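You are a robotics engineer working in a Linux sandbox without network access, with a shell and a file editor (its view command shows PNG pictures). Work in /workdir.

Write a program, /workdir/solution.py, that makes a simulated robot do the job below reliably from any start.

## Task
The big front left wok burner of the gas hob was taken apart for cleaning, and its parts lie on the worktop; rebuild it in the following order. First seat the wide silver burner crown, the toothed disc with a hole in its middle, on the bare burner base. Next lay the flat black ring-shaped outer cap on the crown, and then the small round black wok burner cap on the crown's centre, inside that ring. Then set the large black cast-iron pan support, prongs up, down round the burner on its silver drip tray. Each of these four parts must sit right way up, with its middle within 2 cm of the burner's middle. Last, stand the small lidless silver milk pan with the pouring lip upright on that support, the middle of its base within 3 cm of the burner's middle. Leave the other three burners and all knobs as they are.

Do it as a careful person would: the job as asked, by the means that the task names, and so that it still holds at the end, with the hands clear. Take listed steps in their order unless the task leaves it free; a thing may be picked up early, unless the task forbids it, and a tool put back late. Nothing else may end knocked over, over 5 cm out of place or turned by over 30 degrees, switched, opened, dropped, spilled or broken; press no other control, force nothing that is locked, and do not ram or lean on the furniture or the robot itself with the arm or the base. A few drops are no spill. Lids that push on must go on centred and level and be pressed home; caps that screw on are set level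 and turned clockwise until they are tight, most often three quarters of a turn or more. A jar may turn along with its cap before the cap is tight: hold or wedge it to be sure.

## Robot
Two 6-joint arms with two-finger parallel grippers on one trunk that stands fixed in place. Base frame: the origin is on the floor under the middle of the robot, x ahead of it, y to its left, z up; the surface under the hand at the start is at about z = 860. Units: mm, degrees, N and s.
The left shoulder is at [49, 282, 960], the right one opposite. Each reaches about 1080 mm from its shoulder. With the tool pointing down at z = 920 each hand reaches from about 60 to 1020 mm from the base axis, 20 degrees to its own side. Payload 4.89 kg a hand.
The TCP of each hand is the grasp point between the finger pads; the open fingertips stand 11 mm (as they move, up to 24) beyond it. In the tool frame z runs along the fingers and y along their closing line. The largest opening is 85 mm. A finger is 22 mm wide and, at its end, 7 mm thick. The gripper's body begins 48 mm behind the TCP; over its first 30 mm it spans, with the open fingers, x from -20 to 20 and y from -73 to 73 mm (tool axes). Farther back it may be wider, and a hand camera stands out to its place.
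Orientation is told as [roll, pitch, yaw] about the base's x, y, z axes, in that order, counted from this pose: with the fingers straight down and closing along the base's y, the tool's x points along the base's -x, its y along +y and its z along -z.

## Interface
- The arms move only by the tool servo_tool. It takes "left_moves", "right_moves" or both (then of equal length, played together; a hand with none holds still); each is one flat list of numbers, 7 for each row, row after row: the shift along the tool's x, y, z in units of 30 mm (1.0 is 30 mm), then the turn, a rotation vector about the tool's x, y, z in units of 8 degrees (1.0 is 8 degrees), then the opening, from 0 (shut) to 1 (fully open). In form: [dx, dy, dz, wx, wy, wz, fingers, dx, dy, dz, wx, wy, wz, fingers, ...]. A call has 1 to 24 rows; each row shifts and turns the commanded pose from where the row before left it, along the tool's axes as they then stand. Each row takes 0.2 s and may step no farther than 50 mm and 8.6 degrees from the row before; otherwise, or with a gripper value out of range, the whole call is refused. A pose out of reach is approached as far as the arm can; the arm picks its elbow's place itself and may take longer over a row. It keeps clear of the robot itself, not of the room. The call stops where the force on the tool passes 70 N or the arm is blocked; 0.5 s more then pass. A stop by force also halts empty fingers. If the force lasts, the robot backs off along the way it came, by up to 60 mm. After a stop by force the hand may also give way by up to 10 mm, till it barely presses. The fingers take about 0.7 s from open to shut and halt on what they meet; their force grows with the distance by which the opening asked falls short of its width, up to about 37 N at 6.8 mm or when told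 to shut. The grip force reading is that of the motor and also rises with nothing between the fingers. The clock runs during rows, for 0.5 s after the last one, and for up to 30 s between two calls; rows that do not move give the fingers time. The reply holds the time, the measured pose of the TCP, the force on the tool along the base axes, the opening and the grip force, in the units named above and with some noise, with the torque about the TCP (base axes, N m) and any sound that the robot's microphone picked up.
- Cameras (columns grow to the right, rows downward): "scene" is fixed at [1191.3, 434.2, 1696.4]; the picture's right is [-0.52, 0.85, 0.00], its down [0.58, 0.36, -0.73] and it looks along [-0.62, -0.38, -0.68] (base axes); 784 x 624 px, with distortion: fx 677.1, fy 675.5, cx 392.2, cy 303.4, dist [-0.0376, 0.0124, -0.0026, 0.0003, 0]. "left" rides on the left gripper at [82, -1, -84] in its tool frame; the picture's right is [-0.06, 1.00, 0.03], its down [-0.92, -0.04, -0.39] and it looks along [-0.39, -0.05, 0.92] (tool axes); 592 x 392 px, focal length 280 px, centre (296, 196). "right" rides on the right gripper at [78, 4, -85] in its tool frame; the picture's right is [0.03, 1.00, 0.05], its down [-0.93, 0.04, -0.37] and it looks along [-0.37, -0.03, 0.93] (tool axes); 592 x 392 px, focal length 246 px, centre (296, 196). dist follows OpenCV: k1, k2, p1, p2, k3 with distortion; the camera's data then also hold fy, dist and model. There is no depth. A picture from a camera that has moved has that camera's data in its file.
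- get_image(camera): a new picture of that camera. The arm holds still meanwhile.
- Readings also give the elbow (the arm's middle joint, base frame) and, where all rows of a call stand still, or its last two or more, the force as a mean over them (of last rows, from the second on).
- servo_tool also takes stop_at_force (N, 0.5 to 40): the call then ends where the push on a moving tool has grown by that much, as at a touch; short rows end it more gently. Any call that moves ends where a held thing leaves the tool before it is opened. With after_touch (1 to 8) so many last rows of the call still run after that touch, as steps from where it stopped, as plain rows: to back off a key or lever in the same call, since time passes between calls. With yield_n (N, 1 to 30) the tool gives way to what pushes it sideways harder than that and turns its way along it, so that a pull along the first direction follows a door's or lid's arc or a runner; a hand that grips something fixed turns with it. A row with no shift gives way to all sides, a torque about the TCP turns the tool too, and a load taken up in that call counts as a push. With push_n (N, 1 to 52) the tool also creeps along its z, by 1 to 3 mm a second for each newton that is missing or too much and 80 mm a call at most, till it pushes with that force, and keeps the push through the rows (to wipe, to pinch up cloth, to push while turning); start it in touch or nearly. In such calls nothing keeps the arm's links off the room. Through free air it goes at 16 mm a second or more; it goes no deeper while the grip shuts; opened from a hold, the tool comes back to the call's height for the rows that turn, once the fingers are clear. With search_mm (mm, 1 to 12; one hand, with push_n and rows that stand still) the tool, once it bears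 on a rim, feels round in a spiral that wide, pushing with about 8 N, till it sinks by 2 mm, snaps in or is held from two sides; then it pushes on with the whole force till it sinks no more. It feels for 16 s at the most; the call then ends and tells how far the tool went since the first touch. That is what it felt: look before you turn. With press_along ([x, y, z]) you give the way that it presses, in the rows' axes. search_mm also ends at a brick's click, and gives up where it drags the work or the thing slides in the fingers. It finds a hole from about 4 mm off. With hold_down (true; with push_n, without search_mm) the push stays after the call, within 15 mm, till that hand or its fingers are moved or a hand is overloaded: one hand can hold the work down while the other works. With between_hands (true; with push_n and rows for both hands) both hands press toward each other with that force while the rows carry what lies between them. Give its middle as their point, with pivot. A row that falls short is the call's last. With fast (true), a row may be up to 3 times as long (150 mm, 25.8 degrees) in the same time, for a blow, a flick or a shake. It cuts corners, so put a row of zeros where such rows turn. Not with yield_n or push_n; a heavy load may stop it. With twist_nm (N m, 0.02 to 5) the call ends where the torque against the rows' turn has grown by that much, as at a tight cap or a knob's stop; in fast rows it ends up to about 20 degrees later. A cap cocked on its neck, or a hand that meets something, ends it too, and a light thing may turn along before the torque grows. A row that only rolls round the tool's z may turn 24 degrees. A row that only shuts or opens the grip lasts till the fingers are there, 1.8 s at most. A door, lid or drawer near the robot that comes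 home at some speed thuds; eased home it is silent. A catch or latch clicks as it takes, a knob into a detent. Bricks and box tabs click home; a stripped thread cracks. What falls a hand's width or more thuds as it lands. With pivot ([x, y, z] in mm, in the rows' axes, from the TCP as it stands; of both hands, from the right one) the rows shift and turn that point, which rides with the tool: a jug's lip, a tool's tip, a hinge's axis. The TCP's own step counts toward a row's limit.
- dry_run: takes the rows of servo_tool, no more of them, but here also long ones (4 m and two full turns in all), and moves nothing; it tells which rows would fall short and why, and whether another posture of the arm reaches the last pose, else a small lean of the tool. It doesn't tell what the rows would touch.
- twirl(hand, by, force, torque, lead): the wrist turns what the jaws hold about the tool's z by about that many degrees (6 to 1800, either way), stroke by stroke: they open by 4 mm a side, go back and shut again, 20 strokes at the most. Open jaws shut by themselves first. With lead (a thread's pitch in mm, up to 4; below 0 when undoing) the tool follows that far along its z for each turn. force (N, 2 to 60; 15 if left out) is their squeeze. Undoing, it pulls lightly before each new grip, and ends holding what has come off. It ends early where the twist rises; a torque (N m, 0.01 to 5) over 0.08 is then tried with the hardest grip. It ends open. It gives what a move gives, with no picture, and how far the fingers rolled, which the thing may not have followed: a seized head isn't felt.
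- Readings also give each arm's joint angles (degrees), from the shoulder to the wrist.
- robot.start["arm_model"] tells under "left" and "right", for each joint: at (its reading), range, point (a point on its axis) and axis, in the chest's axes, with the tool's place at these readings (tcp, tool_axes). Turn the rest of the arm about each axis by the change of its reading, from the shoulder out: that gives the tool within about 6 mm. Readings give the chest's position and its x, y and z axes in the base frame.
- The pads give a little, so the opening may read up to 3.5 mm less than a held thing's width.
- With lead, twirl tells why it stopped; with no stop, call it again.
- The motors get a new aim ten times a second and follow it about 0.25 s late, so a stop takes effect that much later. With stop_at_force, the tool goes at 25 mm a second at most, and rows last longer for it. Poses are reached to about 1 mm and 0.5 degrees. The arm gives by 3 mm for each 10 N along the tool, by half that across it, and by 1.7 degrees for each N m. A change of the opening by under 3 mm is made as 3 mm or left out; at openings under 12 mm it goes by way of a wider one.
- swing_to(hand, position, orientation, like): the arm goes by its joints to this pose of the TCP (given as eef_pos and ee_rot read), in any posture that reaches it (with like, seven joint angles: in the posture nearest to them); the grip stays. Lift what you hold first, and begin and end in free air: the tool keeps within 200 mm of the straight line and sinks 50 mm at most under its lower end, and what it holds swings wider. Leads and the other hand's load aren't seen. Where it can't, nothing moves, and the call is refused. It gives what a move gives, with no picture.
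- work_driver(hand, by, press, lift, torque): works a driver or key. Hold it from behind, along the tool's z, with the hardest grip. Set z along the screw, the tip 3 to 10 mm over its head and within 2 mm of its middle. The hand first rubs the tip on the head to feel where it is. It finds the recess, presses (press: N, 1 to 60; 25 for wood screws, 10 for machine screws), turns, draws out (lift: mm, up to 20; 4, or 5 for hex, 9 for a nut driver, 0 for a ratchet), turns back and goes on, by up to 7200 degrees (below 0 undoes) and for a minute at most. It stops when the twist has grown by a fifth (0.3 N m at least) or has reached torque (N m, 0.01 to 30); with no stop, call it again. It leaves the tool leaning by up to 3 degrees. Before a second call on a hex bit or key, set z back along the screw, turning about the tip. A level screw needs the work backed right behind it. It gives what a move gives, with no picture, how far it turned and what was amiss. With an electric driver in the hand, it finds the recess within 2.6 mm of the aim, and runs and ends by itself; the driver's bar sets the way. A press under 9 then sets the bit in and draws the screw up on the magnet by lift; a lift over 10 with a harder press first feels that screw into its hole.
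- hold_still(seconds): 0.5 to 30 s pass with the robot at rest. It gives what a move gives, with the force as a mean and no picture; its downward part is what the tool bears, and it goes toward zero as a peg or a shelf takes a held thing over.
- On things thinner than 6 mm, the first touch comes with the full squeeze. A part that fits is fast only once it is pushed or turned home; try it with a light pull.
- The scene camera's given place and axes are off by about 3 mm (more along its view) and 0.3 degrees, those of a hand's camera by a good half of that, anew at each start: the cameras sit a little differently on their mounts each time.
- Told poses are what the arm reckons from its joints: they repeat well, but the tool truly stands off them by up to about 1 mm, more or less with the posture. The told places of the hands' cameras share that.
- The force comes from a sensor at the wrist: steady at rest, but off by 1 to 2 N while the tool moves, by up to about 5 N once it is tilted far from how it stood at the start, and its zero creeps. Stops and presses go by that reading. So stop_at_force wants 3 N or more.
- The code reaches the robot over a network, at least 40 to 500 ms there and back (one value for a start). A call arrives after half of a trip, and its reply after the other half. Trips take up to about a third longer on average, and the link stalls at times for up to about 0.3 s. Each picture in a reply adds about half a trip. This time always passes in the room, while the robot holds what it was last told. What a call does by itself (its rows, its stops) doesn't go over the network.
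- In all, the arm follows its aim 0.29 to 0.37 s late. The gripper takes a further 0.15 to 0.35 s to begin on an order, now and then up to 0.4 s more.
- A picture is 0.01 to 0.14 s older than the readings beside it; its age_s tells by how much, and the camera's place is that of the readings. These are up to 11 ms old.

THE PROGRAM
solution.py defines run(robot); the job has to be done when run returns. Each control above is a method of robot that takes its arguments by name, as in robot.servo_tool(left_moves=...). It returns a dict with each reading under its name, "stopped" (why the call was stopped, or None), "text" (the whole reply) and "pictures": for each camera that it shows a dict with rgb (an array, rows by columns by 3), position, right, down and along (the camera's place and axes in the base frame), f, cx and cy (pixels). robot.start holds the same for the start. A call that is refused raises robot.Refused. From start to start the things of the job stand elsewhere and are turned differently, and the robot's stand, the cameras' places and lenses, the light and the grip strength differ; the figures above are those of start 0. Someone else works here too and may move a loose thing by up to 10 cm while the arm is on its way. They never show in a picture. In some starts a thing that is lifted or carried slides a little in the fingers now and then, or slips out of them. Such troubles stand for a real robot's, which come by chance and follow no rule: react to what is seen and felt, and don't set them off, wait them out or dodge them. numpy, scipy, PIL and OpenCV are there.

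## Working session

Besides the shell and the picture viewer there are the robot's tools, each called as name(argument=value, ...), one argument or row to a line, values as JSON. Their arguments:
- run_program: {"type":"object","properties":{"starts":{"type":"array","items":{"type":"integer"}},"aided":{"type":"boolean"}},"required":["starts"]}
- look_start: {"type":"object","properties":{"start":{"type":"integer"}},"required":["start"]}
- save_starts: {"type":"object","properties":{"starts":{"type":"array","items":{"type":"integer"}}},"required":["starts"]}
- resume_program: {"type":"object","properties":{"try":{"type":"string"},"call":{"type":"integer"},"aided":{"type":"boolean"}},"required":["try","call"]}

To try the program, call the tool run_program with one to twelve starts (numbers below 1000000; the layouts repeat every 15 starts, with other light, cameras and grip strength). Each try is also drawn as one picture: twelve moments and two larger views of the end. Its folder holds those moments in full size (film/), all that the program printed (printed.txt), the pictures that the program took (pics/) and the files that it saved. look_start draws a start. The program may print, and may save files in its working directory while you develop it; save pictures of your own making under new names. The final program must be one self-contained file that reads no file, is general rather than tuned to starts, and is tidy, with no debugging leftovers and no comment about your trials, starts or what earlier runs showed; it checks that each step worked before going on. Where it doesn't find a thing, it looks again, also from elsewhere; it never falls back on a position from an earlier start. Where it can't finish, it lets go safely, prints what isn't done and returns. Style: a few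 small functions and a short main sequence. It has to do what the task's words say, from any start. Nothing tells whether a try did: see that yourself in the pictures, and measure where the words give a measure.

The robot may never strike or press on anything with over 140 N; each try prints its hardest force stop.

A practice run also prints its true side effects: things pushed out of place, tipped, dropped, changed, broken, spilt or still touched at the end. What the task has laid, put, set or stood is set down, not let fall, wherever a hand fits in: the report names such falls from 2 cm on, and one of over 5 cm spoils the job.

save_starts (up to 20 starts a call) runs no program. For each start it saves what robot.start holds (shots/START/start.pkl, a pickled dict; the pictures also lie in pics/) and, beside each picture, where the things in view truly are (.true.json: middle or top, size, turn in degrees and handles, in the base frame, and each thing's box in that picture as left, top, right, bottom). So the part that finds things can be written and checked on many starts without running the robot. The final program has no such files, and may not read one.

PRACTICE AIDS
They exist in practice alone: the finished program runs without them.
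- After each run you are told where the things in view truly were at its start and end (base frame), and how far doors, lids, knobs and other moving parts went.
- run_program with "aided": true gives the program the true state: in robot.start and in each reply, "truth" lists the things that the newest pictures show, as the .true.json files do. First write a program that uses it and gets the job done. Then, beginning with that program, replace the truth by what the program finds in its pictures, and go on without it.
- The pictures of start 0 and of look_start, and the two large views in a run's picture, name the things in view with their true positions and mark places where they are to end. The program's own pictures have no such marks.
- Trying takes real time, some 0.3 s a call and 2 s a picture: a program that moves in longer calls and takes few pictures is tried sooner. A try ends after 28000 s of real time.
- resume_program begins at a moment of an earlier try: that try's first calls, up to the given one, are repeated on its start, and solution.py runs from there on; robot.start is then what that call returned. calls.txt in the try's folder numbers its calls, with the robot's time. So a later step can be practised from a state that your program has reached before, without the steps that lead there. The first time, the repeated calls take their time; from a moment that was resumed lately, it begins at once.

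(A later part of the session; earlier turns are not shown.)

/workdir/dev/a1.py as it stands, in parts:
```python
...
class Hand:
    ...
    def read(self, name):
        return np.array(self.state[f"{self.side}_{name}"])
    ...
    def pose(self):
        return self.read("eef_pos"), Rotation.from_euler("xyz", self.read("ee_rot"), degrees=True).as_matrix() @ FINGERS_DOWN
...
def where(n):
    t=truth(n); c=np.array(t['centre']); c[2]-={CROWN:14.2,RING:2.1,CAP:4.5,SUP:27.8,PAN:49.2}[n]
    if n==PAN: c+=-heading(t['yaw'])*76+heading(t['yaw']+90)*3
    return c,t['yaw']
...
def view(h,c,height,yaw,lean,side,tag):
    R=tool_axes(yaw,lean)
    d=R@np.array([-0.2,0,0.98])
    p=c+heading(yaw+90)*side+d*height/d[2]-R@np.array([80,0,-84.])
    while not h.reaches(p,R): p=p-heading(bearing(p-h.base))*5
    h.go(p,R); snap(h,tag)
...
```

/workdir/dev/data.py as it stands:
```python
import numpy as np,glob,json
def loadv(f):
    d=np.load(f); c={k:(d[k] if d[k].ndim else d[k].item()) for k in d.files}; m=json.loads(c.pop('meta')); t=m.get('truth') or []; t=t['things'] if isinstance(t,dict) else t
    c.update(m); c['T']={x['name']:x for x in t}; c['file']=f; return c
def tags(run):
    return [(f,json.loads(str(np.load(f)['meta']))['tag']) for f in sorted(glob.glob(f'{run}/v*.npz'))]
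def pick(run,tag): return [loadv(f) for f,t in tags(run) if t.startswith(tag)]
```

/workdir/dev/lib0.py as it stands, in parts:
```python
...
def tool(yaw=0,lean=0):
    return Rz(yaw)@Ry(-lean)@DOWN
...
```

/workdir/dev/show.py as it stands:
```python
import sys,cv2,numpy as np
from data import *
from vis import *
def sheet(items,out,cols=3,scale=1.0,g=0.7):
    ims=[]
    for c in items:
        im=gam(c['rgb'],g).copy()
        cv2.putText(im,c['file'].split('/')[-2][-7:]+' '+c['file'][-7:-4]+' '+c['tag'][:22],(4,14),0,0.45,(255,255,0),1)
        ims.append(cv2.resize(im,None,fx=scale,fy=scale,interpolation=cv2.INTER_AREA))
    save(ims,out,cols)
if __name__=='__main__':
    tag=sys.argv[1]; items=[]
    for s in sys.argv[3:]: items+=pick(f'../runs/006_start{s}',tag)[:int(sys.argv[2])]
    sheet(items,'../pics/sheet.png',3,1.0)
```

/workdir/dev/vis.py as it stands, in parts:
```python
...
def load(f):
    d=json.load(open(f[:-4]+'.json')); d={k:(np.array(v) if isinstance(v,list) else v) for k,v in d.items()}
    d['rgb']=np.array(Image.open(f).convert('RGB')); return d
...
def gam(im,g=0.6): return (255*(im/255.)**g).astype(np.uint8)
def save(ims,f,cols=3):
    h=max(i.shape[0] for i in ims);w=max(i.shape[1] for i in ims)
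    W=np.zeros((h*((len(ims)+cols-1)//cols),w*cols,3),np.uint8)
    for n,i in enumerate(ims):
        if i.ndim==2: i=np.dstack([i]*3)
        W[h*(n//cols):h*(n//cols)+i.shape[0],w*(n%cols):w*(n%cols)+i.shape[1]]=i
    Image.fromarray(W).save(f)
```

View /workdir/pics/sheet.png

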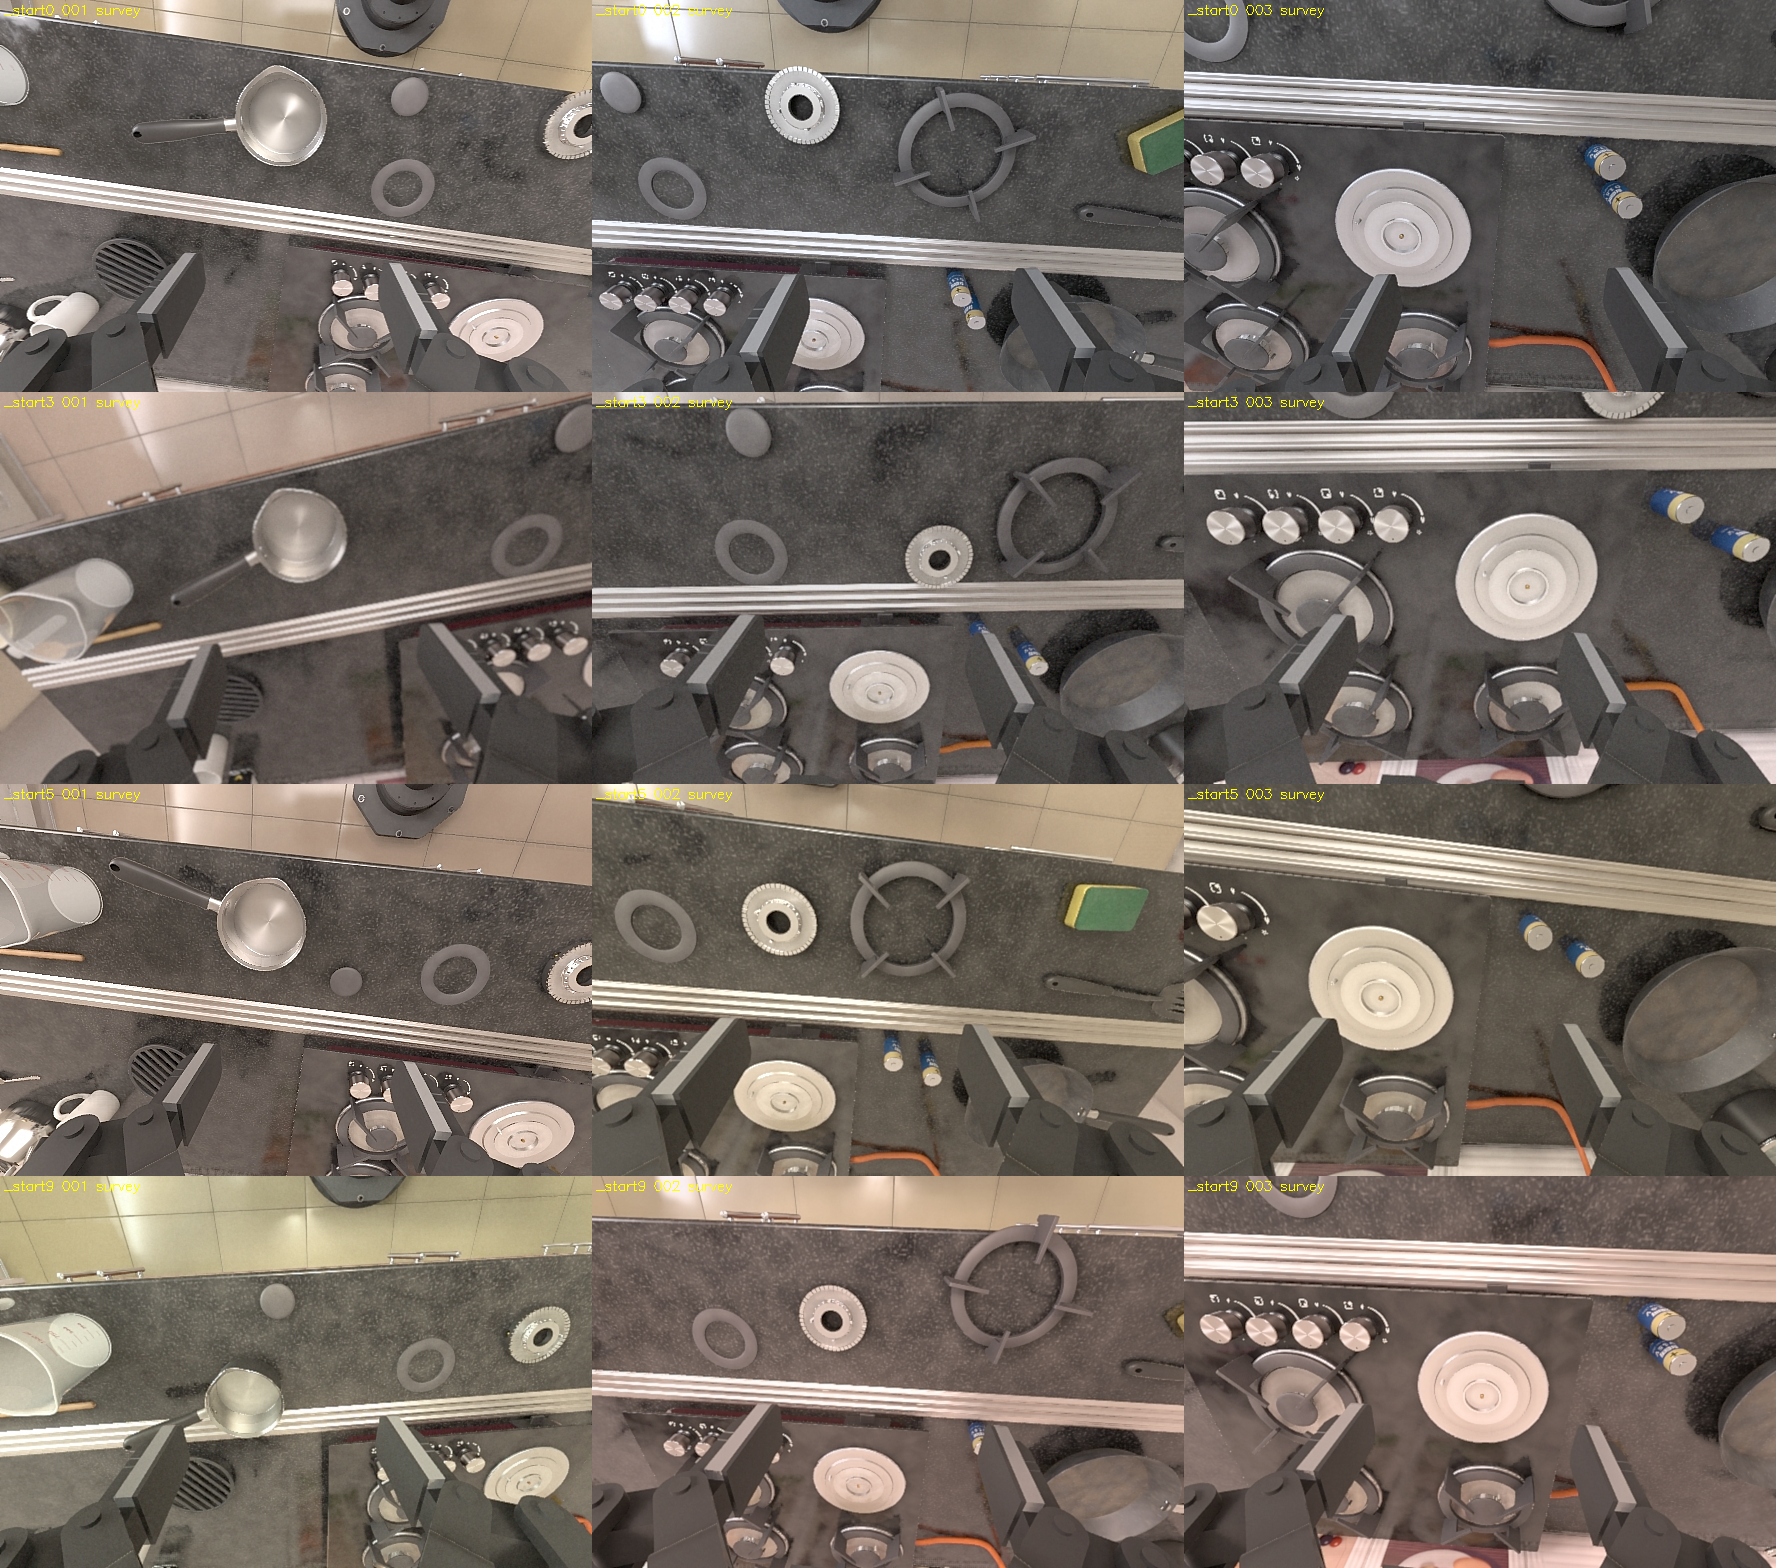

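```bash
cd /workdir/dev && python - <<'E'
from show import *
r='../runs/006_start7'
print([t for f,t in tags(r)])
it=[]
for n in ['wok burner crown','ring','wok burner cap','large','milk']:
    it+=[pick(r,'pair '+n)[-1],pick(r,'over '+n)[-1],pick(r,'placed '+n)[-1]]
sheet(it,'../pics/sheet.png',3,1.0)
E
grep RESULT ../runs/006_start*/log.txt
```

```text
['survey', 'survey', 'survey', 'base', 'base', 'pair wok burner crown', 'pair wok burner crown', 'pre wok burner crown', 'pre wok burner crown', 'held wok burner crown', 'over wok burner crown', 'down wok burner crown', 'placed wok burner crown', 'placed wok burner crown', 'pair ring-shaped outer burner cap', 'pair ring-shaped outer burner cap', 'pre ring-shaped outer burner cap', 'pre ring-shaped outer burner cap', 'held ring-shaped outer burner cap', 'over ring-shaped outer burner cap', 'down ring-shaped outer burner cap', 'placed ring-shaped outer burner cap', 'placed ring-shaped outer burner cap', 'pair wok burner cap', 'pair wok burner cap', 'pre wok burner cap', 'pre wok burner cap', 'held wok burner cap', 'over wok burner cap', 'down wok burner cap', 'placed wok burner cap', 'placed wok burner cap', 'pair large pan support', 'pair large pan support', 'pre large pan support', 'pre large pan support', 'held large pan support', 'over large pan support', 'down large pan support', 'placed large pan support', 'placed large pan support', 'pair milk pan', 'pair milk pan', 'pre milk pan', 'pre milk pan', 'held milk pan', 'over milk pan', 'pair milk pan', 'pair milk pan', 'pre milk pan', 'pre milk pan', 'held milk pan', 'over milk pan', 'down milk pan', 'placed milk pan']
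../runs/006_start0/log.txt:RESULT rner crown lean 0 off [0. 3.] touch dz 3.8 end [0.  4.  2.8] tilt 3
../runs/006_start0/log.txt:RESULT burner cap lean 0 off [ 2. -1.] touch dz 13.9 end [ 2.  -2.  10.9] tilt 5
../runs/006_start0/log.txt:RESULT burner cap lean 10 off [-1. -2.] touch dz 10.0 end [-1. -1.  6.] tilt 9
../runs/006_start0/log.txt:RESULT an support lean 0 off [-2.  2.] touch dz 14.2 end [-3.   2.   1.2] tilt 1
../runs/006_start0/log.txt:RESULT milk pan lean -38 off [3.6 3.4] touch dz 2.3 end [3.6 3.4 2.3] tilt 1
../runs/006_start1/log.txt:RESULT rner crown lean 0 off [1. 3.] touch dz 3.8 end [2.  4.  2.8] tilt 4
../runs/006_start1/log.txt:RESULT burner cap lean 0 off [ 0. -3.] touch dz 12.9 end [ 0.  -3.  10.9] tilt 5
../runs/006_start1/log.txt:RESULT burner cap lean 0 off [1. 0.] touch dz 12.0 end [ 63. 223. -70.] tilt 0
../runs/006_start1/log.txt:RESULT an support lean 0 off [-1.  0.] touch dz 0.2 end [-1.   1.  -0.8] tilt 0
../runs/006_start1/log.txt:RESULT milk pan lean -38 off [-0.4  0.3] touch dz -0.7 end [ 0.6  1.3 -0.7] tilt 0
../runs/006_start10/log.txt:RESULT rner crown lean 15 off [-1. -4.] touch dz 3.8 end [-1.  -4.   2.8] tilt 3
../runs/006_start10/log.txt:RESULT burner cap lean 4 off [-3.  2.] touch dz 12.9 end [-3.   1.   9.9] tilt 7
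../runs/006_start10/log.txt:RESULT burner cap lean 15 off [0. 0.] touch dz 9.0 end [0. 0. 3.] tilt 3
../runs/006_start10/log.txt:RESULT an support lean 0 off [ 3. -1.] touch dz 8.2 end [4.  0.  1.2] tilt 1
../runs/006_start10/log.txt:RESULT milk pan lean -38 off [-0.8 -0.7] touch dz 2.3 end [ 3.7 -1.3  2.3] tilt 1
../runs/006_start12/log.txt:RESULT rner crown lean 0 off [1. 2.] touch dz 4.8 end [1.  2.  2.8] tilt 3
../runs/006_start12/log.txt:RESULT burner cap lean 0 off [2. 2.] touch dz 13.9 end [8.  6.  9.9] tilt 11
../runs/006_start12/log.txt:RESULT burner cap lean 15 off [-82. -93.] touch dz -6.0 end [-76. -87. -25.] tilt 0
../runs/006_start12/log.txt:RESULT an support lean 0 off [ 3. -1.] touch dz 8.2 end [ 4.  -1.   7.2] tilt 4
../runs/006_start12/log.txt:RESULT milk pan lean -38 off [-1.2 -0.4] touch dz 3.3 end [-0.2 -0.4  2.3] tilt 4
../runs/006_start2/log.txt:RESULT rner crown lean 0 off [-2. -2.] touch dz 3.8 end [-2.  -2.   1.8] tilt 3
../runs/006_start2/log.txt:RESULT burner cap lean 0 off [1. 3.] touch dz 12.9 end [1.  3.  9.9] tilt 6
../runs/006_start2/log.txt:RESULT burner cap lean 5 off [0. 0.] touch dz 13.0 end [-2.  0.  3.] tilt 3
../runs/006_start2/log.txt:RESULT an support lean 0 off [-2. -2.] touch dz 6.2 end [-2.   0.  -0.8] tilt 0
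../runs/006_start2/log.txt:RESULT milk pan lean -38 off [-3.8  2.3] touch dz -0.7 end [-3.8  2.3 -0.7] tilt 0
../runs/006_start3/log.txt:RESULT rner crown lean 0 off [1. 3.] touch dz 3.8 end [2.  2.  2.8] tilt 3
../runs/006_start3/log.txt:RESULT burner cap lean 0 off [2. 0.] touch dz 13.9 end [ 3.  -1.   9.9] tilt 9
../runs/006_start3/log.txt:RESULT burner cap lean 0 off [0. 1.] touch dz 12.0 end [109.   7. -13.] tilt 27
../runs/006_start3/log.txt:RESULT an support lean 0 off [ 1. -2.] touch dz 23.2 end [ 1.  -2.  19.2] tilt 11
../runs/006_start3/log.txt:RESULT milk pan lean -38 off [4.8 2.6] touch dz 15.3 end [-315.8 -102.8 -113.7] tilt 0
../runs/006_start4/log.txt:RESULT rner crown lean 0 off [ 0. -1.] touch dz 1.8 end [0.  0.  0.8] tilt 0
../runs/006_start4/log.txt:RESULT burner cap lean 0 off [ 3. -2.] touch dz 11.9 end [ 3.  -2.   7.9] tilt 8
../runs/006_start4/log.txt:RESULT burner cap lean 0 off [-1.  0.] touch dz 7.0 end [-1.  0.  1.] tilt 0
../runs/006_start4/log.txt:RESULT an support lean 0 off [ 0. -1.] touch dz 7.2 end [-1.   0.   0.2] tilt 0
../runs/006_start4/log.txt:RESULT milk pan lean -38 off [0.2 1.3] touch dz 0.3 end [-1.1  1.6  0.3] tilt 0
../runs/006_start5/log.txt:RESULT rner crown lean 0 off [-1.  0.] touch dz 0.8 end [-1.   0.   0.8] tilt 0
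../runs/006_start5/log.txt:RESULT burner cap lean 0 off [ 0. -3.] touch dz 11.9 end [ 0.  -4.   7.9] tilt 8
../runs/006_start5/log.txt:RESULT burner cap lean 5 off [1. 0.] touch dz 12.0 end [0. 1. 1.] tilt 0
../runs/006_start5/log.txt:RESULT an support lean 0 off [ 1. -1.] touch dz 5.2 end [0.  0.  0.2] tilt 0
../runs/006_start5/log.txt:RESULT milk pan lean -38 off [5.9 0.3] touch dz -0.7 end [4.6 1.4 0.3] tilt 0
../runs/006_start6/log.txt:RESULT rner crown lean 0 off [ 2. -4.] touch dz 3.8 end [ 3.  -4.   2.8] tilt 4
../runs/006_start6/log.txt:RESULT burner cap lean 0 off [ 0. -3.] touch dz 11.9 end [ 2.  -5.   8.9] tilt 11
../runs/006_start6/log.txt:RESULT burner cap lean 0 off [2. 2.] touch dz 14.0 end [0. 1. 3.] tilt 3
../runs/006_start6/log.txt:RESULT an support lean 0 off [-4.  2.] touch dz 16.2 end [-4.   4.   3.2] tilt 2
../runs/006_start6/log.txt:RESULT milk pan lean -38 off [-1.4 -0.7] touch dz 4.3 end [-2.5  1.   3.3] tilt 2
../runs/006_start7/log.txt:RESULT rner crown lean 0 off [0. 1.] touch dz 0.8 end [ 1.   1.  -0.2] tilt 0
../runs/006_start7/log.txt:RESULT burner cap lean 0 off [0. 1.] touch dz 6.9 end [ 0.   1.  -0.1] tilt 0
../runs/006_start7/log.txt:RESULT burner cap lean 0 off [-2.  1.] touch dz 5.0 end [-2.  1.  3.] tilt 5
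../runs/006_start7/log.txt:RESULT an support lean 0 off [ 1. -4.] touch dz 6.2 end [ 2.  -3.   1.2] tilt 1
../runs/006_start7/log.txt:RESULT milk pan lean -38 off [ 0.8 -1.6] touch dz 1.3 end [ 2.  -3.1  0.3] tilt 1
../runs/006_start8/log.txt:RESULT rner crown lean 0 off [-1.  1.] touch dz 0.8 end [-1.   1.  -0.2] tilt 0
../runs/006_start8/log.txt:RESULT burner cap lean 0 off [-2.  2.] touch dz 11.9 end [-1.   2.   6.9] tilt 8
../runs/006_start8/log.txt:RESULT burner cap lean 10 off [-2.  0.] touch dz 6.0 end [-2.  0.  4.] tilt 6
../runs/006_start8/log.txt:RESULT an support lean 0 off [-2. -1.] touch dz 7.2 end [-3.   0.   2.2] tilt 1
../runs/006_start8/log.txt:RESULT milk pan lean -38 off [ 0.2 -1.7] touch dz 0.3 end [ 0.2 -2.7  0.3] tilt 1
../runs/006_start9/log.txt:RESULT rner crown lean 0 off [-1.  2.] touch dz 3.8 end [-2.   2.   2.8] tilt 3
../runs/006_start9/log.txt:RESULT burner cap lean 0 off [0. 0.] touch dz 11.9 end [-1.  -2.   2.9] tilt 3
../runs/006_start9/log.txt:RESULT burner cap lean 5 off [-1.  0.] touch dz 6.0 end [-1.  0.  3.] tilt 3
../runs/006_start9/log.txt:RESULT an support lean 0 off [0. 1.] touch dz 6.2 end [1.  1.  0.2] tilt 0
../runs/006_start9/log.txt:RESULT milk pan lean -38 off [-0.2  2.4] touch dz 0.3 end [-0.2  2.4  0.3] tilt 0
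```

View /workdir/pics/sheet.png

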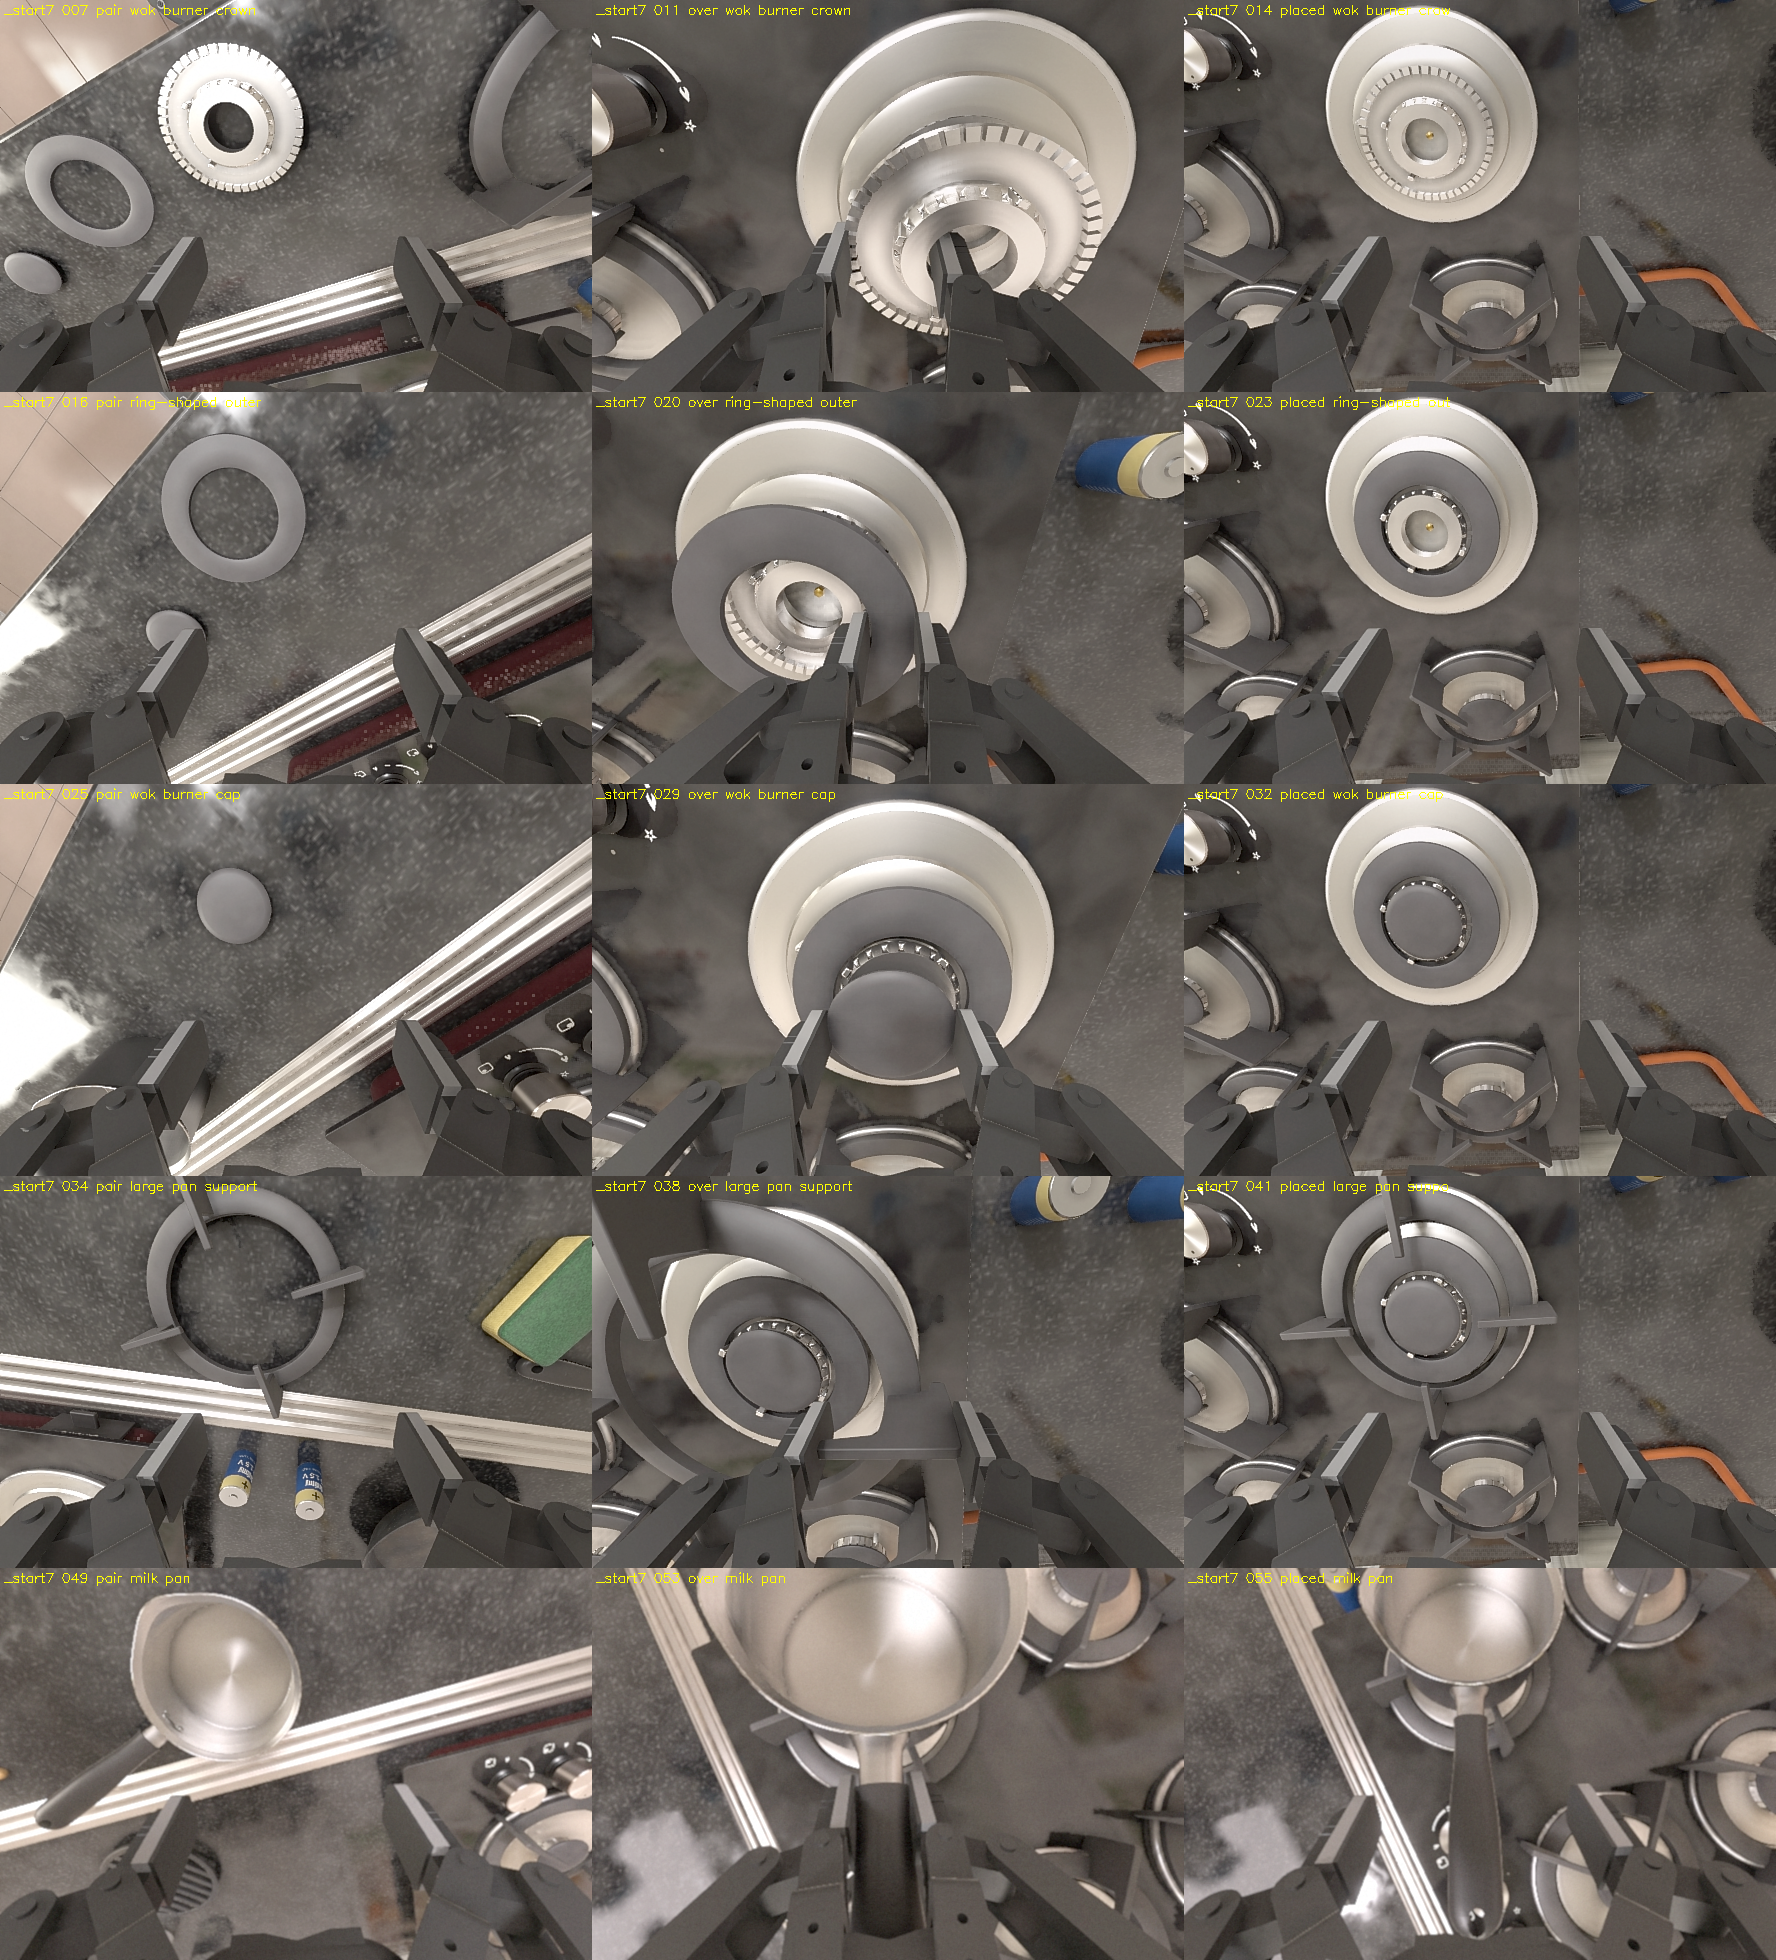

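```bash
cd /workdir/dev && python - <<'E'
import sys; sys.path.insert(0,'..')
import os; os.chdir('..')
import json,glob,collections
S=collections.defaultdict(set)
for s in range(20):
    for f in glob.glob(f'shots/{s}/pics/*.true.json')+glob.glob(f'shots/{s}/*.true.json'):
        t=json.load(open(f)); t=t['things'] if isinstance(t,dict) else t
        for x in t:
            if 'size' in x: S[x['name']].add(tuple(x['size']))
for k,v in S.items(): print(k,len(v),list(v)[:3])
E
cat > v1.py <<'E'
import cv2
import numpy as np
from scipy.spatial.transform import Rotation

UP = np.array([0.0, 0.0, 1.0])

def heading(degrees):
    angle = np.radians(degrees)
    return np.stack([np.cos(angle), np.sin(angle), 0 * angle], -1)
def bearing(v):
    return np.degrees(np.arctan2(v[1], v[0]))
def wrap(degrees, period=360):
    return (degrees + period / 2) % period - period / 2
def turn(vector):
    return Rotation.from_rotvec(vector, degrees=True).as_matrix()
def finger_length(gap):
    return np.interp(gap, [12, 24, 35, 45, 60, 70, 85], [24.2, 23.8, 22.9, 21.7, 18.8, 16.2, 10.7])

class Pose:
    def __init__(self, point, axes=np.eye(3)):
        self.point, self.axes = np.array(point, float), axes
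    def __matmul__(self, other):
        return Pose(self(other.point), self.axes @ other.axes)
    def __add__(self, shift):
        return Pose(self.point + shift, self.axes)
    def __call__(self, points):
        return points @ self.axes.T + self.point
    def inverse(self):
        i=np.linalg.inv(self.axes)
        return Pose(-i@self.point, i)
    @property
    def tilt(self):
        return np.degrees(np.arctan2(np.hypot(*self.axes[:2, 2]), self.axes[2, 2]))
    @property
    def yaw(self):
        return bearing(self.axes[:,0])

def circle(radius, height, side=0, shade=0, arc=(0, 360)):
    out = heading(np.arange(*arc, 4.0))
    return np.c_[out * radius + UP * height, np.cross(UP, out), out * side, np.full(len(out), shade)]
def line(a,b,shade=0,facing=(0,0,0),n=None):
    a,b=np.array(a,float),np.array(b,float); L=np.linalg.norm(b-a); n=n or int(L/4)+1
    return np.c_[np.linspace(a,b,n),np.tile([*(b-a)/L,*facing,shade],(n,1))]
def fourfold(e):
    return np.vstack([np.c_[(e[:,:9].reshape(-1,3)@turn(UP*a).T).reshape(-1,9),e[:,9]] for a in(0,90,180,270)])

class View:
    def __init__(self, picture, tool, gap):
        self.eye = np.array(picture["position"])
        self.axes = np.array([picture[k] for k in ("right", "down", "along")])
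        self.focal, self.middle = picture["f"], np.array([picture["cx"], picture["cy"]]) - 0.5
        self.grey = cv2.GaussianBlur(np.float32(picture["rgb"]).mean(2), (0, 0), 0.7)
        self.clear = np.ones_like(self.grey)
        tip = finger_length(gap) + 2
        outline = [(13, gap / 2 - 2, tip), (13, gap / 2 + 10, tip), (16, gap / 2 + 24, tip - 44), (22, gap / 2 - 6, tip - 48), (22, 75, -55), (22, 0, -70)]
        for side in (1, -1):
            corners = self.project(tool(np.array([(x * s, y * side, z) for x, y, z in outline for s in (1, -1)])))
            cv2.fillConvexPoly(self.clear, cv2.convexHull(np.int32(corners)), 0)
    def project(self, points):
        seen = (points - self.eye) @ self.axes.T
        return self.middle + self.focal * seen[..., :2] / np.maximum(seen[..., 2:], 1)
def sample(image, pixels, how=cv2.INTER_LINEAR):
    return cv2.remap(image, np.float32(pixels).reshape(len(pixels), -1, 2), None, how).reshape(pixels.shape[:-1])
def mkview(c):
    v=View(c,Pose(c['tcp'],c['axes']),c['gap']); v.c=c; return v
def outline(view, edges, pose):
    """Visible model edges: the edges, their pixels and their normals in the picture."""
    points = pose(edges[:, :3])
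    pixels = view.project(points)
    along = view.project(pose(edges[:, :3] + edges[:, 3:6])) - pixels
    normals = along[:, ::-1] * [1, -1] / np.linalg.norm(along, axis=1, keepdims=True)
    shown = (np.sum(edges[:, 6:9] @ pose.axes.T * (view.eye - points), 1) >= 0) & (sample(view.clear, pixels) > 0.99)
    return edges[shown], pixels[shown], normals[shown]
def crop(view,edges,pose,size=500,extra=None,m=12,g=0.7,dots=True):
    e,p,n=outline(view,edges,pose)
    lo=p.min(0)-m; hi=p.max(0)+m; s=size/max(hi-lo)
    M=np.array([[s,0,-lo[0]*s],[0,s,-lo[1]*s]])
    im=cv2.warpAffine((255*(view.c['rgb']/255.)**g).astype(np.uint8),M,(size,size),flags=cv2.INTER_CUBIC)
    k=cv2.warpAffine(view.clear,M,(size,size))
    im[(k>0.3)&(k<0.7)]=(0,120,255)
    if dots:
        for q in p: cv2.circle(im,tuple(int(round(v*16)) for v in (q-lo)*s),16,(255,0,0),-1,cv2.LINE_AA,4)
    if extra is not None:
        for q in extra: cv2.circle(im,tuple(int(round(v*16)) for v in (q-lo)*s),16,(0,255,0),-1,cv2.LINE_AA,4)
    return im
E
python - <<'E'
from v1 import *
from data import *
from vis import save,gam
r='../runs/006_start7'
ims=[]
for t in ['base','over wok burner crown','over ring','over wok burner cap','over milk','pair milk']:
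    v=mkview(pick(r,t)[-1]); im=gam(v.c['rgb']).copy(); im[v.clear==0,2]+=60; ims.append(im)
save(ims,'../pics/a.png',3)
E
```

```text
wok burner crown 1 [(111.0, 111.0, 28.0)]
wok burner base 1 [(126.0, 126.0)]
ring-shaped outer burner cap 1 [(120.0, 120.0, 4.0)]
wok burner head 1 [(126.0, 126.0)]
wok burner cap 1 [(60.0, 60.0, 9.0)]
large pan support 1 [(186.0, 186.0, 56.0)]
wok burner drip tray 1 [(191.0, 191.0)]
milk pan 1 [(288.0, 145.0, 98.0)]
wok burner 1 [(170.0, 170.0)]
battery 1 [(33.0, 33.0, 62.0)]
```

View /workdir/pics/a.png

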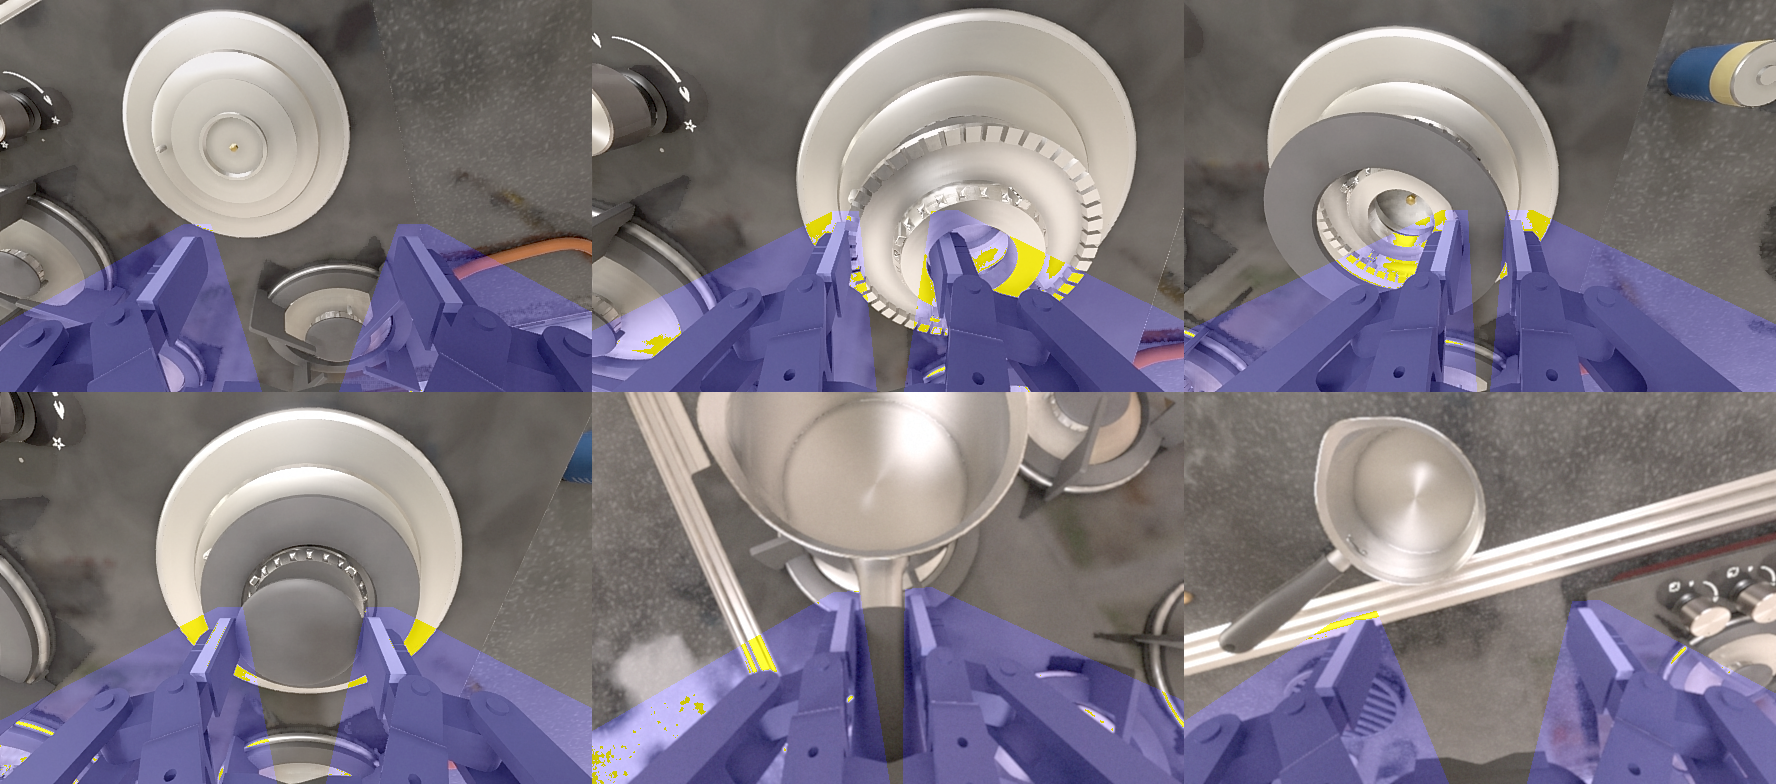

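```bash
cd /workdir/dev && python - <<'E'
s=open('v1.py').read()
a=s.index("        tip = finger_length(gap) + 2"); b=s.index("    def project")
s=s[:a]+'''        tip, pad = finger_length(gap), gap / 2
        sections = [(12, pad + 9, tip + 2), (13, pad + 11, tip - 36), (16, pad + 24, tip - 42), (22, 75, -62)]
        for side in (1, -1):
            corners = np.array([(x * s, y * side, z) for x, outer, z in sections for y in (pad - 2, outer) for s in (1, -1)])
            pixels = np.int32(self.project(tool(corners)))
            for first in (0, 4, 8):
                cv2.fillConvexPoly(self.clear, cv2.convexHull(pixels[first:first + 8]), 0)
'''+s[b:]
s+='''
def match(view, edges, pose, reach):
    """For each visible model edge: how far the picture's edge lies off it, and how clear that edge is."""
    edges, pixels, normals = outline(view, edges, pose)
    if not len(edges):
        return edges, pixels, normals, np.zeros(0), np.zeros(0)
    steps = np.arange(-2 * reach - 1, 2 * reach + 1.1, 0.25)
    spots = pixels[:, None] + steps[:, None] * normals[:, None]
    profile = sum(sample(view.grey, spots + k * normals[:, None, ::-1] * [1, -1], cv2.INTER_CUBIC) for k in (-1.5, 0, 1.5)) / 3
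    fall = profile[:, :-4] - profile[:, 4:]
    fall = np.where(edges[:, 9:] == 0, abs(fall), fall * edges[:, 9:]) * (sample(view.clear, spots)[:, 2:-2] > 0.99)
    peaks = (fall[:, 1:-1] > fall[:, :-2]) & (fall[:, 1:-1] >= fall[:, 2:]) & (fall[:, 1:-1] > 0)
    strength, steps = fall[:, 1:-1] * peaks, steps[3:-3]
    best = np.argmax(strength * np.exp(-0.5 * (steps / reach) ** 2), 1)
    strength = strength[np.arange(len(best)), best]
    return edges, pixels, normals, steps[best], strength ** 2 / (strength ** 2 + EPS ** 2)
EPS=3.0
def nudged(pose, by):
    return Pose(pose.point + by[:3], turn(by[3:6]) @ pose.axes * (1 + by[6] / 100))
def fit(views, edges, guess, doubt, reaches=(6, 4, 3, 2, 1.5, 1.5, 1, 1)):
    """doubt: (across, height, tilt, yaw, size)"""
    doubt = np.repeat(doubt, [2, 1, 2, 1, 1]) + 1e-6
    change = np.zeros(7)
    for reach in reaches:
        rows, misses, weights = [], [], []
        for view in views:
            seen, pixels, normals, miss, weight = match(view, edges, nudged(guess, change), reach)
            moved = [view.project(nudged(guess, change + 0.01 * d)(seen[:, :3])) for d in np.eye(7)]
            rows.append(np.sum((np.array(moved) - pixels) * normals, 2).T / 0.01)
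            misses.append(miss); weights.append(weight)
        rows, miss, weight = np.vstack(rows), np.concatenate(misses), np.concatenate(weights)
        step = np.zeros(7)
        for width in (2 * reach, reach, reach / 2, reach / 2):
            trust = weight / (1 + ((miss - rows @ step) / width) ** 2) ** 2
            step = np.linalg.solve(rows.T * trust @ rows + np.diag(doubt ** -2.0), rows.T * trust @ miss - change / doubt ** 2)
        change += step
    return nudged(guess, change), float(np.sum(weight * (abs(miss) < 0.8)) / max(len(miss), 1))
def hits(view,edges,pose,reach=1.5):
    e,p,n,m,w=match(view,edges,pose,reach); return (p+n*m[:,None])[w>0.4]
'''
open('v1.py','w').write(s)
E
cat > models.py <<'E'
from v1 import *
CROWN,RING,CAP,SUP,PAN,BASE='wok burner crown','ring-shaped outer burner cap','wok burner cap','large pan support','milk pan','wok burner base'
M={BASE:np.vstack([circle(95.5,-9,shade=1)]),
CROWN:np.vstack([circle(55.5,0,1),circle(55.5,20,-1),circle(19,24),circle(29.5,24)]),
RING:np.vstack([circle(60,0,1),circle(60,2.5,-1),circle(36.5,4.4,1),circle(36.5,0,-1)]),
CAP:np.vstack([circle(30,4.5,1),circle(30,7,-1)]),
SUP:np.vstack([circle(93,8,1),circle(93,12,-1),circle(73,15),fourfold(np.vstack([line((51,s*3,56),(104,s*3,56)) for s in(1,-1)]))]),
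PAN:np.vstack([circle(68,68,arc=(-60,240))])}
def true(c,n):
    t=c['T'].get(n)
    if t is None: return None
    if n==BASE: return Pose(t['top'])
    p=np.array(t['centre']); p[2]-={CROWN:14.2,RING:2.1,CAP:4.5,SUP:27.8,PAN:49.2}[n]
    if n==PAN: p+=-heading(t['yaw'])*76+heading(t['yaw']+90)*3
    P=Pose(p,turn(UP*(t['yaw']+{SUP:45,CROWN:7}.get(n,0)))); P.ttilt=t['tilt']; return P
RUNS=[f'../runs/006_start{s}' for s in (0,1,2,3,4,5,6,7,8,9,10,12)]
def size(P): return np.linalg.norm(P.axes[:,0])
np.set_printoptions(precision=1,suppress=True,linewidth=200)
E
cat > t1.py <<'E'
from models import *
from data import *
from vis import save
ims=[]
for n in M:
    print(n); R=[]
    for r in RUNS:
        cs=pick(r,'base' if n==BASE else 'pair '+n)[:2]; vs=[mkview(c) for c in cs]
        T=true(cs[1],n)
        if np.linalg.norm(true(cs[0],n).point-T.point)>1.5: continue
        P,s=fit(vs,M[n],T,(10,10,5,5 if n==SUP else 0,3))
        R.append([*(P.point-T.point),*np.degrees(P.axes[:2,2]),wrap(P.yaw-T.yaw),100*(size(P)-1),s*10])
        if r[-1] in '3': ims+=[crop(v,M[n],P,440,hits(v,M[n],P)) for v in vs]
    print(np.array(R).T)
save(ims,'../pics/a.png',4)
E
python t1.py
```

```text
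wok burner base
[[ 3.8 -2.6  4.3 -2.8 -2.6  2.  -3.1 -1.7  2.1  1.1  2.4  1.1]
 [-1.6  0.6 -3.7  0.4 -0.8 -1.2  0.7 -1.8 -3.2 -1.  -2.1  1.8]
 [ 4.   4.7 -0.9  7.   7.   5.9  8.5  5.6  1.3  3.8  1.8  7. ]
 [ 1.1 -3.5 -0.6 -5.5 -3.8  0.4 -3.4 -3.1  0.7  0.2  3.1  1.5]
 [-0.7 -0.2 -1.4  0.4 -0.3 -1.1 -0.5 -0.3 -0.9 -1.5 -1.7  0.1]
 [ 0.  -0.  -0.   0.  -0.   0.  -0.  -0.   0.   0.   0.  -0. ]
 [ 1.4 -5.2 -1.1 -5.3 -5.4  0.8 -5.  -5.4  0.6 -0.7  1.7  0.8]
 [ 3.9  5.   4.3  4.2  5.4  3.8  4.8  5.6  4.1  4.   3.2  5.3]]
wok burner crown
[[-1.9 -0.6  2.   0.  -0.8 -3.5 -2.8 -1.2 -2.5 -3.9 -3.2 -2.3]
 [ 0.2  0.6 -1.3  0.6 -0.7 -0.2  0.7 -2.2 -1.8 -0.5 -2.5  1.6]
 [ 3.9 -2.8 -3.2  0.4 -1.4  2.8  1.3 -0.9  0.8  0.7  3.2  2.4]
 [ 0.5  1.  -1.2 -0.1  0.7  0.8  0.6  1.1  0.8  0.7  1.   0.6]
 [-0.7 -0.3 -0.3 -0.5  0.2 -0.2  0.3  0.4  0.2  0.2  0.6 -0.1]
 [-0.  -0.  -0.  -0.   0.  -0.   0.  -0.   0.  -0.   0.   0. ]
 [-1.  -0.6 -0.7 -0.8 -0.9 -0.5 -0.6 -0.8 -0.9 -0.7 -1.  -0.8]
 [ 7.1  7.3  7.7  7.3  7.4  7.6  7.   8.   7.   7.3  7.5  8.6]]
ring-shaped outer burner cap
[[-0.7 -0.9  1.5  0.6 -0.1 -3.5 -2.1 -0.6 -2.8 -3.  -3.4 -2.2]
 [ 0.7  0.4 -2.7 -0.2  0.2  0.2  1.  -2.2 -2.   0.7 -1.1  1.5]
 [ 4.3 -2.5 -3.1  0.7 -1.1  4.2  1.2  0.2  1.   2.   3.6  4.3]
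 [ 0.3 -1.9  0.7 -0.3  0.  -0.4 -1.4  0.2  0.6  0.6 -0.5 -0.5]
 [-0.2 -0.4 -0.2 -2.1 -0.6 -0.2  0.5 -0.2 -0.7 -0.9  0.9 -0.7]
 [-0.   0.  -0.  -0.   0.   0.   0.  -0.  -0.  -0.  -0.   0. ]
 [-1.6 -0.8 -1.2 -0.1 -1.3 -1.  -1.  -1.8 -1.1 -1.  -1.5 -1.4]
 [ 6.6  6.9  6.8  5.6  6.9  6.3  5.9  6.8  6.8  6.6  6.1  6.8]]
wok burner cap
[[-1.  -0.   0.6 -0.2 -0.2 -3.4 -1.3 -1.  -4.2 -3.1 -2.6 -2.1]
 [ 0.4  1.  -1.9  0.2  0.2  1.2  2.3 -1.5 -0.8  2.2 -0.3  1.9]
 [ 3.4 -2.3 -2.8  0.9 -1.2  3.3  2.1 -1.1  0.9  1.2  3.1  2.5]
 [ 0.9  0.6  1.4  0.8  0.4  1.   0.6  1.1  1.3  0.3  0.7  0.7]
 [-0.7 -1.  -0.6 -0.7 -0.9 -0.4 -0.7 -0.8 -0.4 -0.6 -1.  -0.7]
 [-0.  -0.  -0.  -0.  -0.  -0.  -0.   0.  -0.  -0.   0.  -0. ]
 [-0.3 -0.3 -0.7 -0.4 -0.5 -0.2 -0.6 -0.4 -1.1 -0.9 -0.4 -0.4]
 [ 9.8  9.7  9.5  9.7  9.7  9.5  9.7  9.8  9.4  9.8  9.7  9.8]]
large pan support
[[-1.5 -0.5  1.9 -0.7 -0.4 -2.8 -2.5  0.6 -2.  -3.1 -1.1 -3.3]
 [-1.  -0.3 -1.3  0.6 -0.1 -1.4 -1.1 -2.1 -2.4 -1.3 -3.2 -0.1]
 [ 2.4 -3.3 -3.1 -0.  -0.5  3.4  1.9 -2.   0.9  1.7  2.1  3.1]
 [-0.2  0.1  0.1 -0.   0.2 -0.1 -0.  -0.4  0.1  0.1 -0.1 -0.1]
 [ 0.  -0.3 -0.1 -0.4 -0.5 -0.  -0.3 -0.2 -0.3 -0.2 -0.1 -0.3]
 [ 0.1  0.2 -0.1 -0.1  0.1 -0.1  0.1  0.5 -0.2 -0.1  0.3 -0.4]
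 [-0.2  0.3 -0.2 -0.3 -0.5 -0.  -0.2 -0.  -0.4 -0.4 -0.3 -0.4]
 [ 8.2  8.1  8.   8.1  8.2  8.4  7.9  8.7  8.1  7.9  8.5  8.3]]
milk pan
[[-0.6 -0.5 -2.9 -0.3 -1.1  0.9  1.1  2.6  1.7 -2.7  0.   1.2]
 [-1.7  0.4 -0.6  1.7  1.4 -1.3 -0.8 -0.9  0.   0.6 -0.8 -2.7]
 [-0.1 -0.2  1.2 -0.5  1.  -2.2  0.3 -4.1  0.2  0.1  0.7 -1.7]
 [ 0.1  1.7  1.7 -1.2 -0.2 -0.5 -0.3 -0.8 -0.1  1.7 -0.2 -1.1]
 [-0.  -0.2 -0.4 -0.7 -0.3  0.2  0.4 -0.5 -0.2 -0.8  0.3 -0.2]
 [-0.  -0.  -0.   0.   0.  -0.  -0.   0.   0.  -0.  -0.   0. ]
 [ 1.4  2.1  1.9  2.   1.3  1.5  2.3  2.2  1.5  1.7  1.6  1.9]
 [ 9.7  9.   9.1  9.   9.8  9.8  7.9  8.3  9.8  9.1  9.1  9.1]]
```

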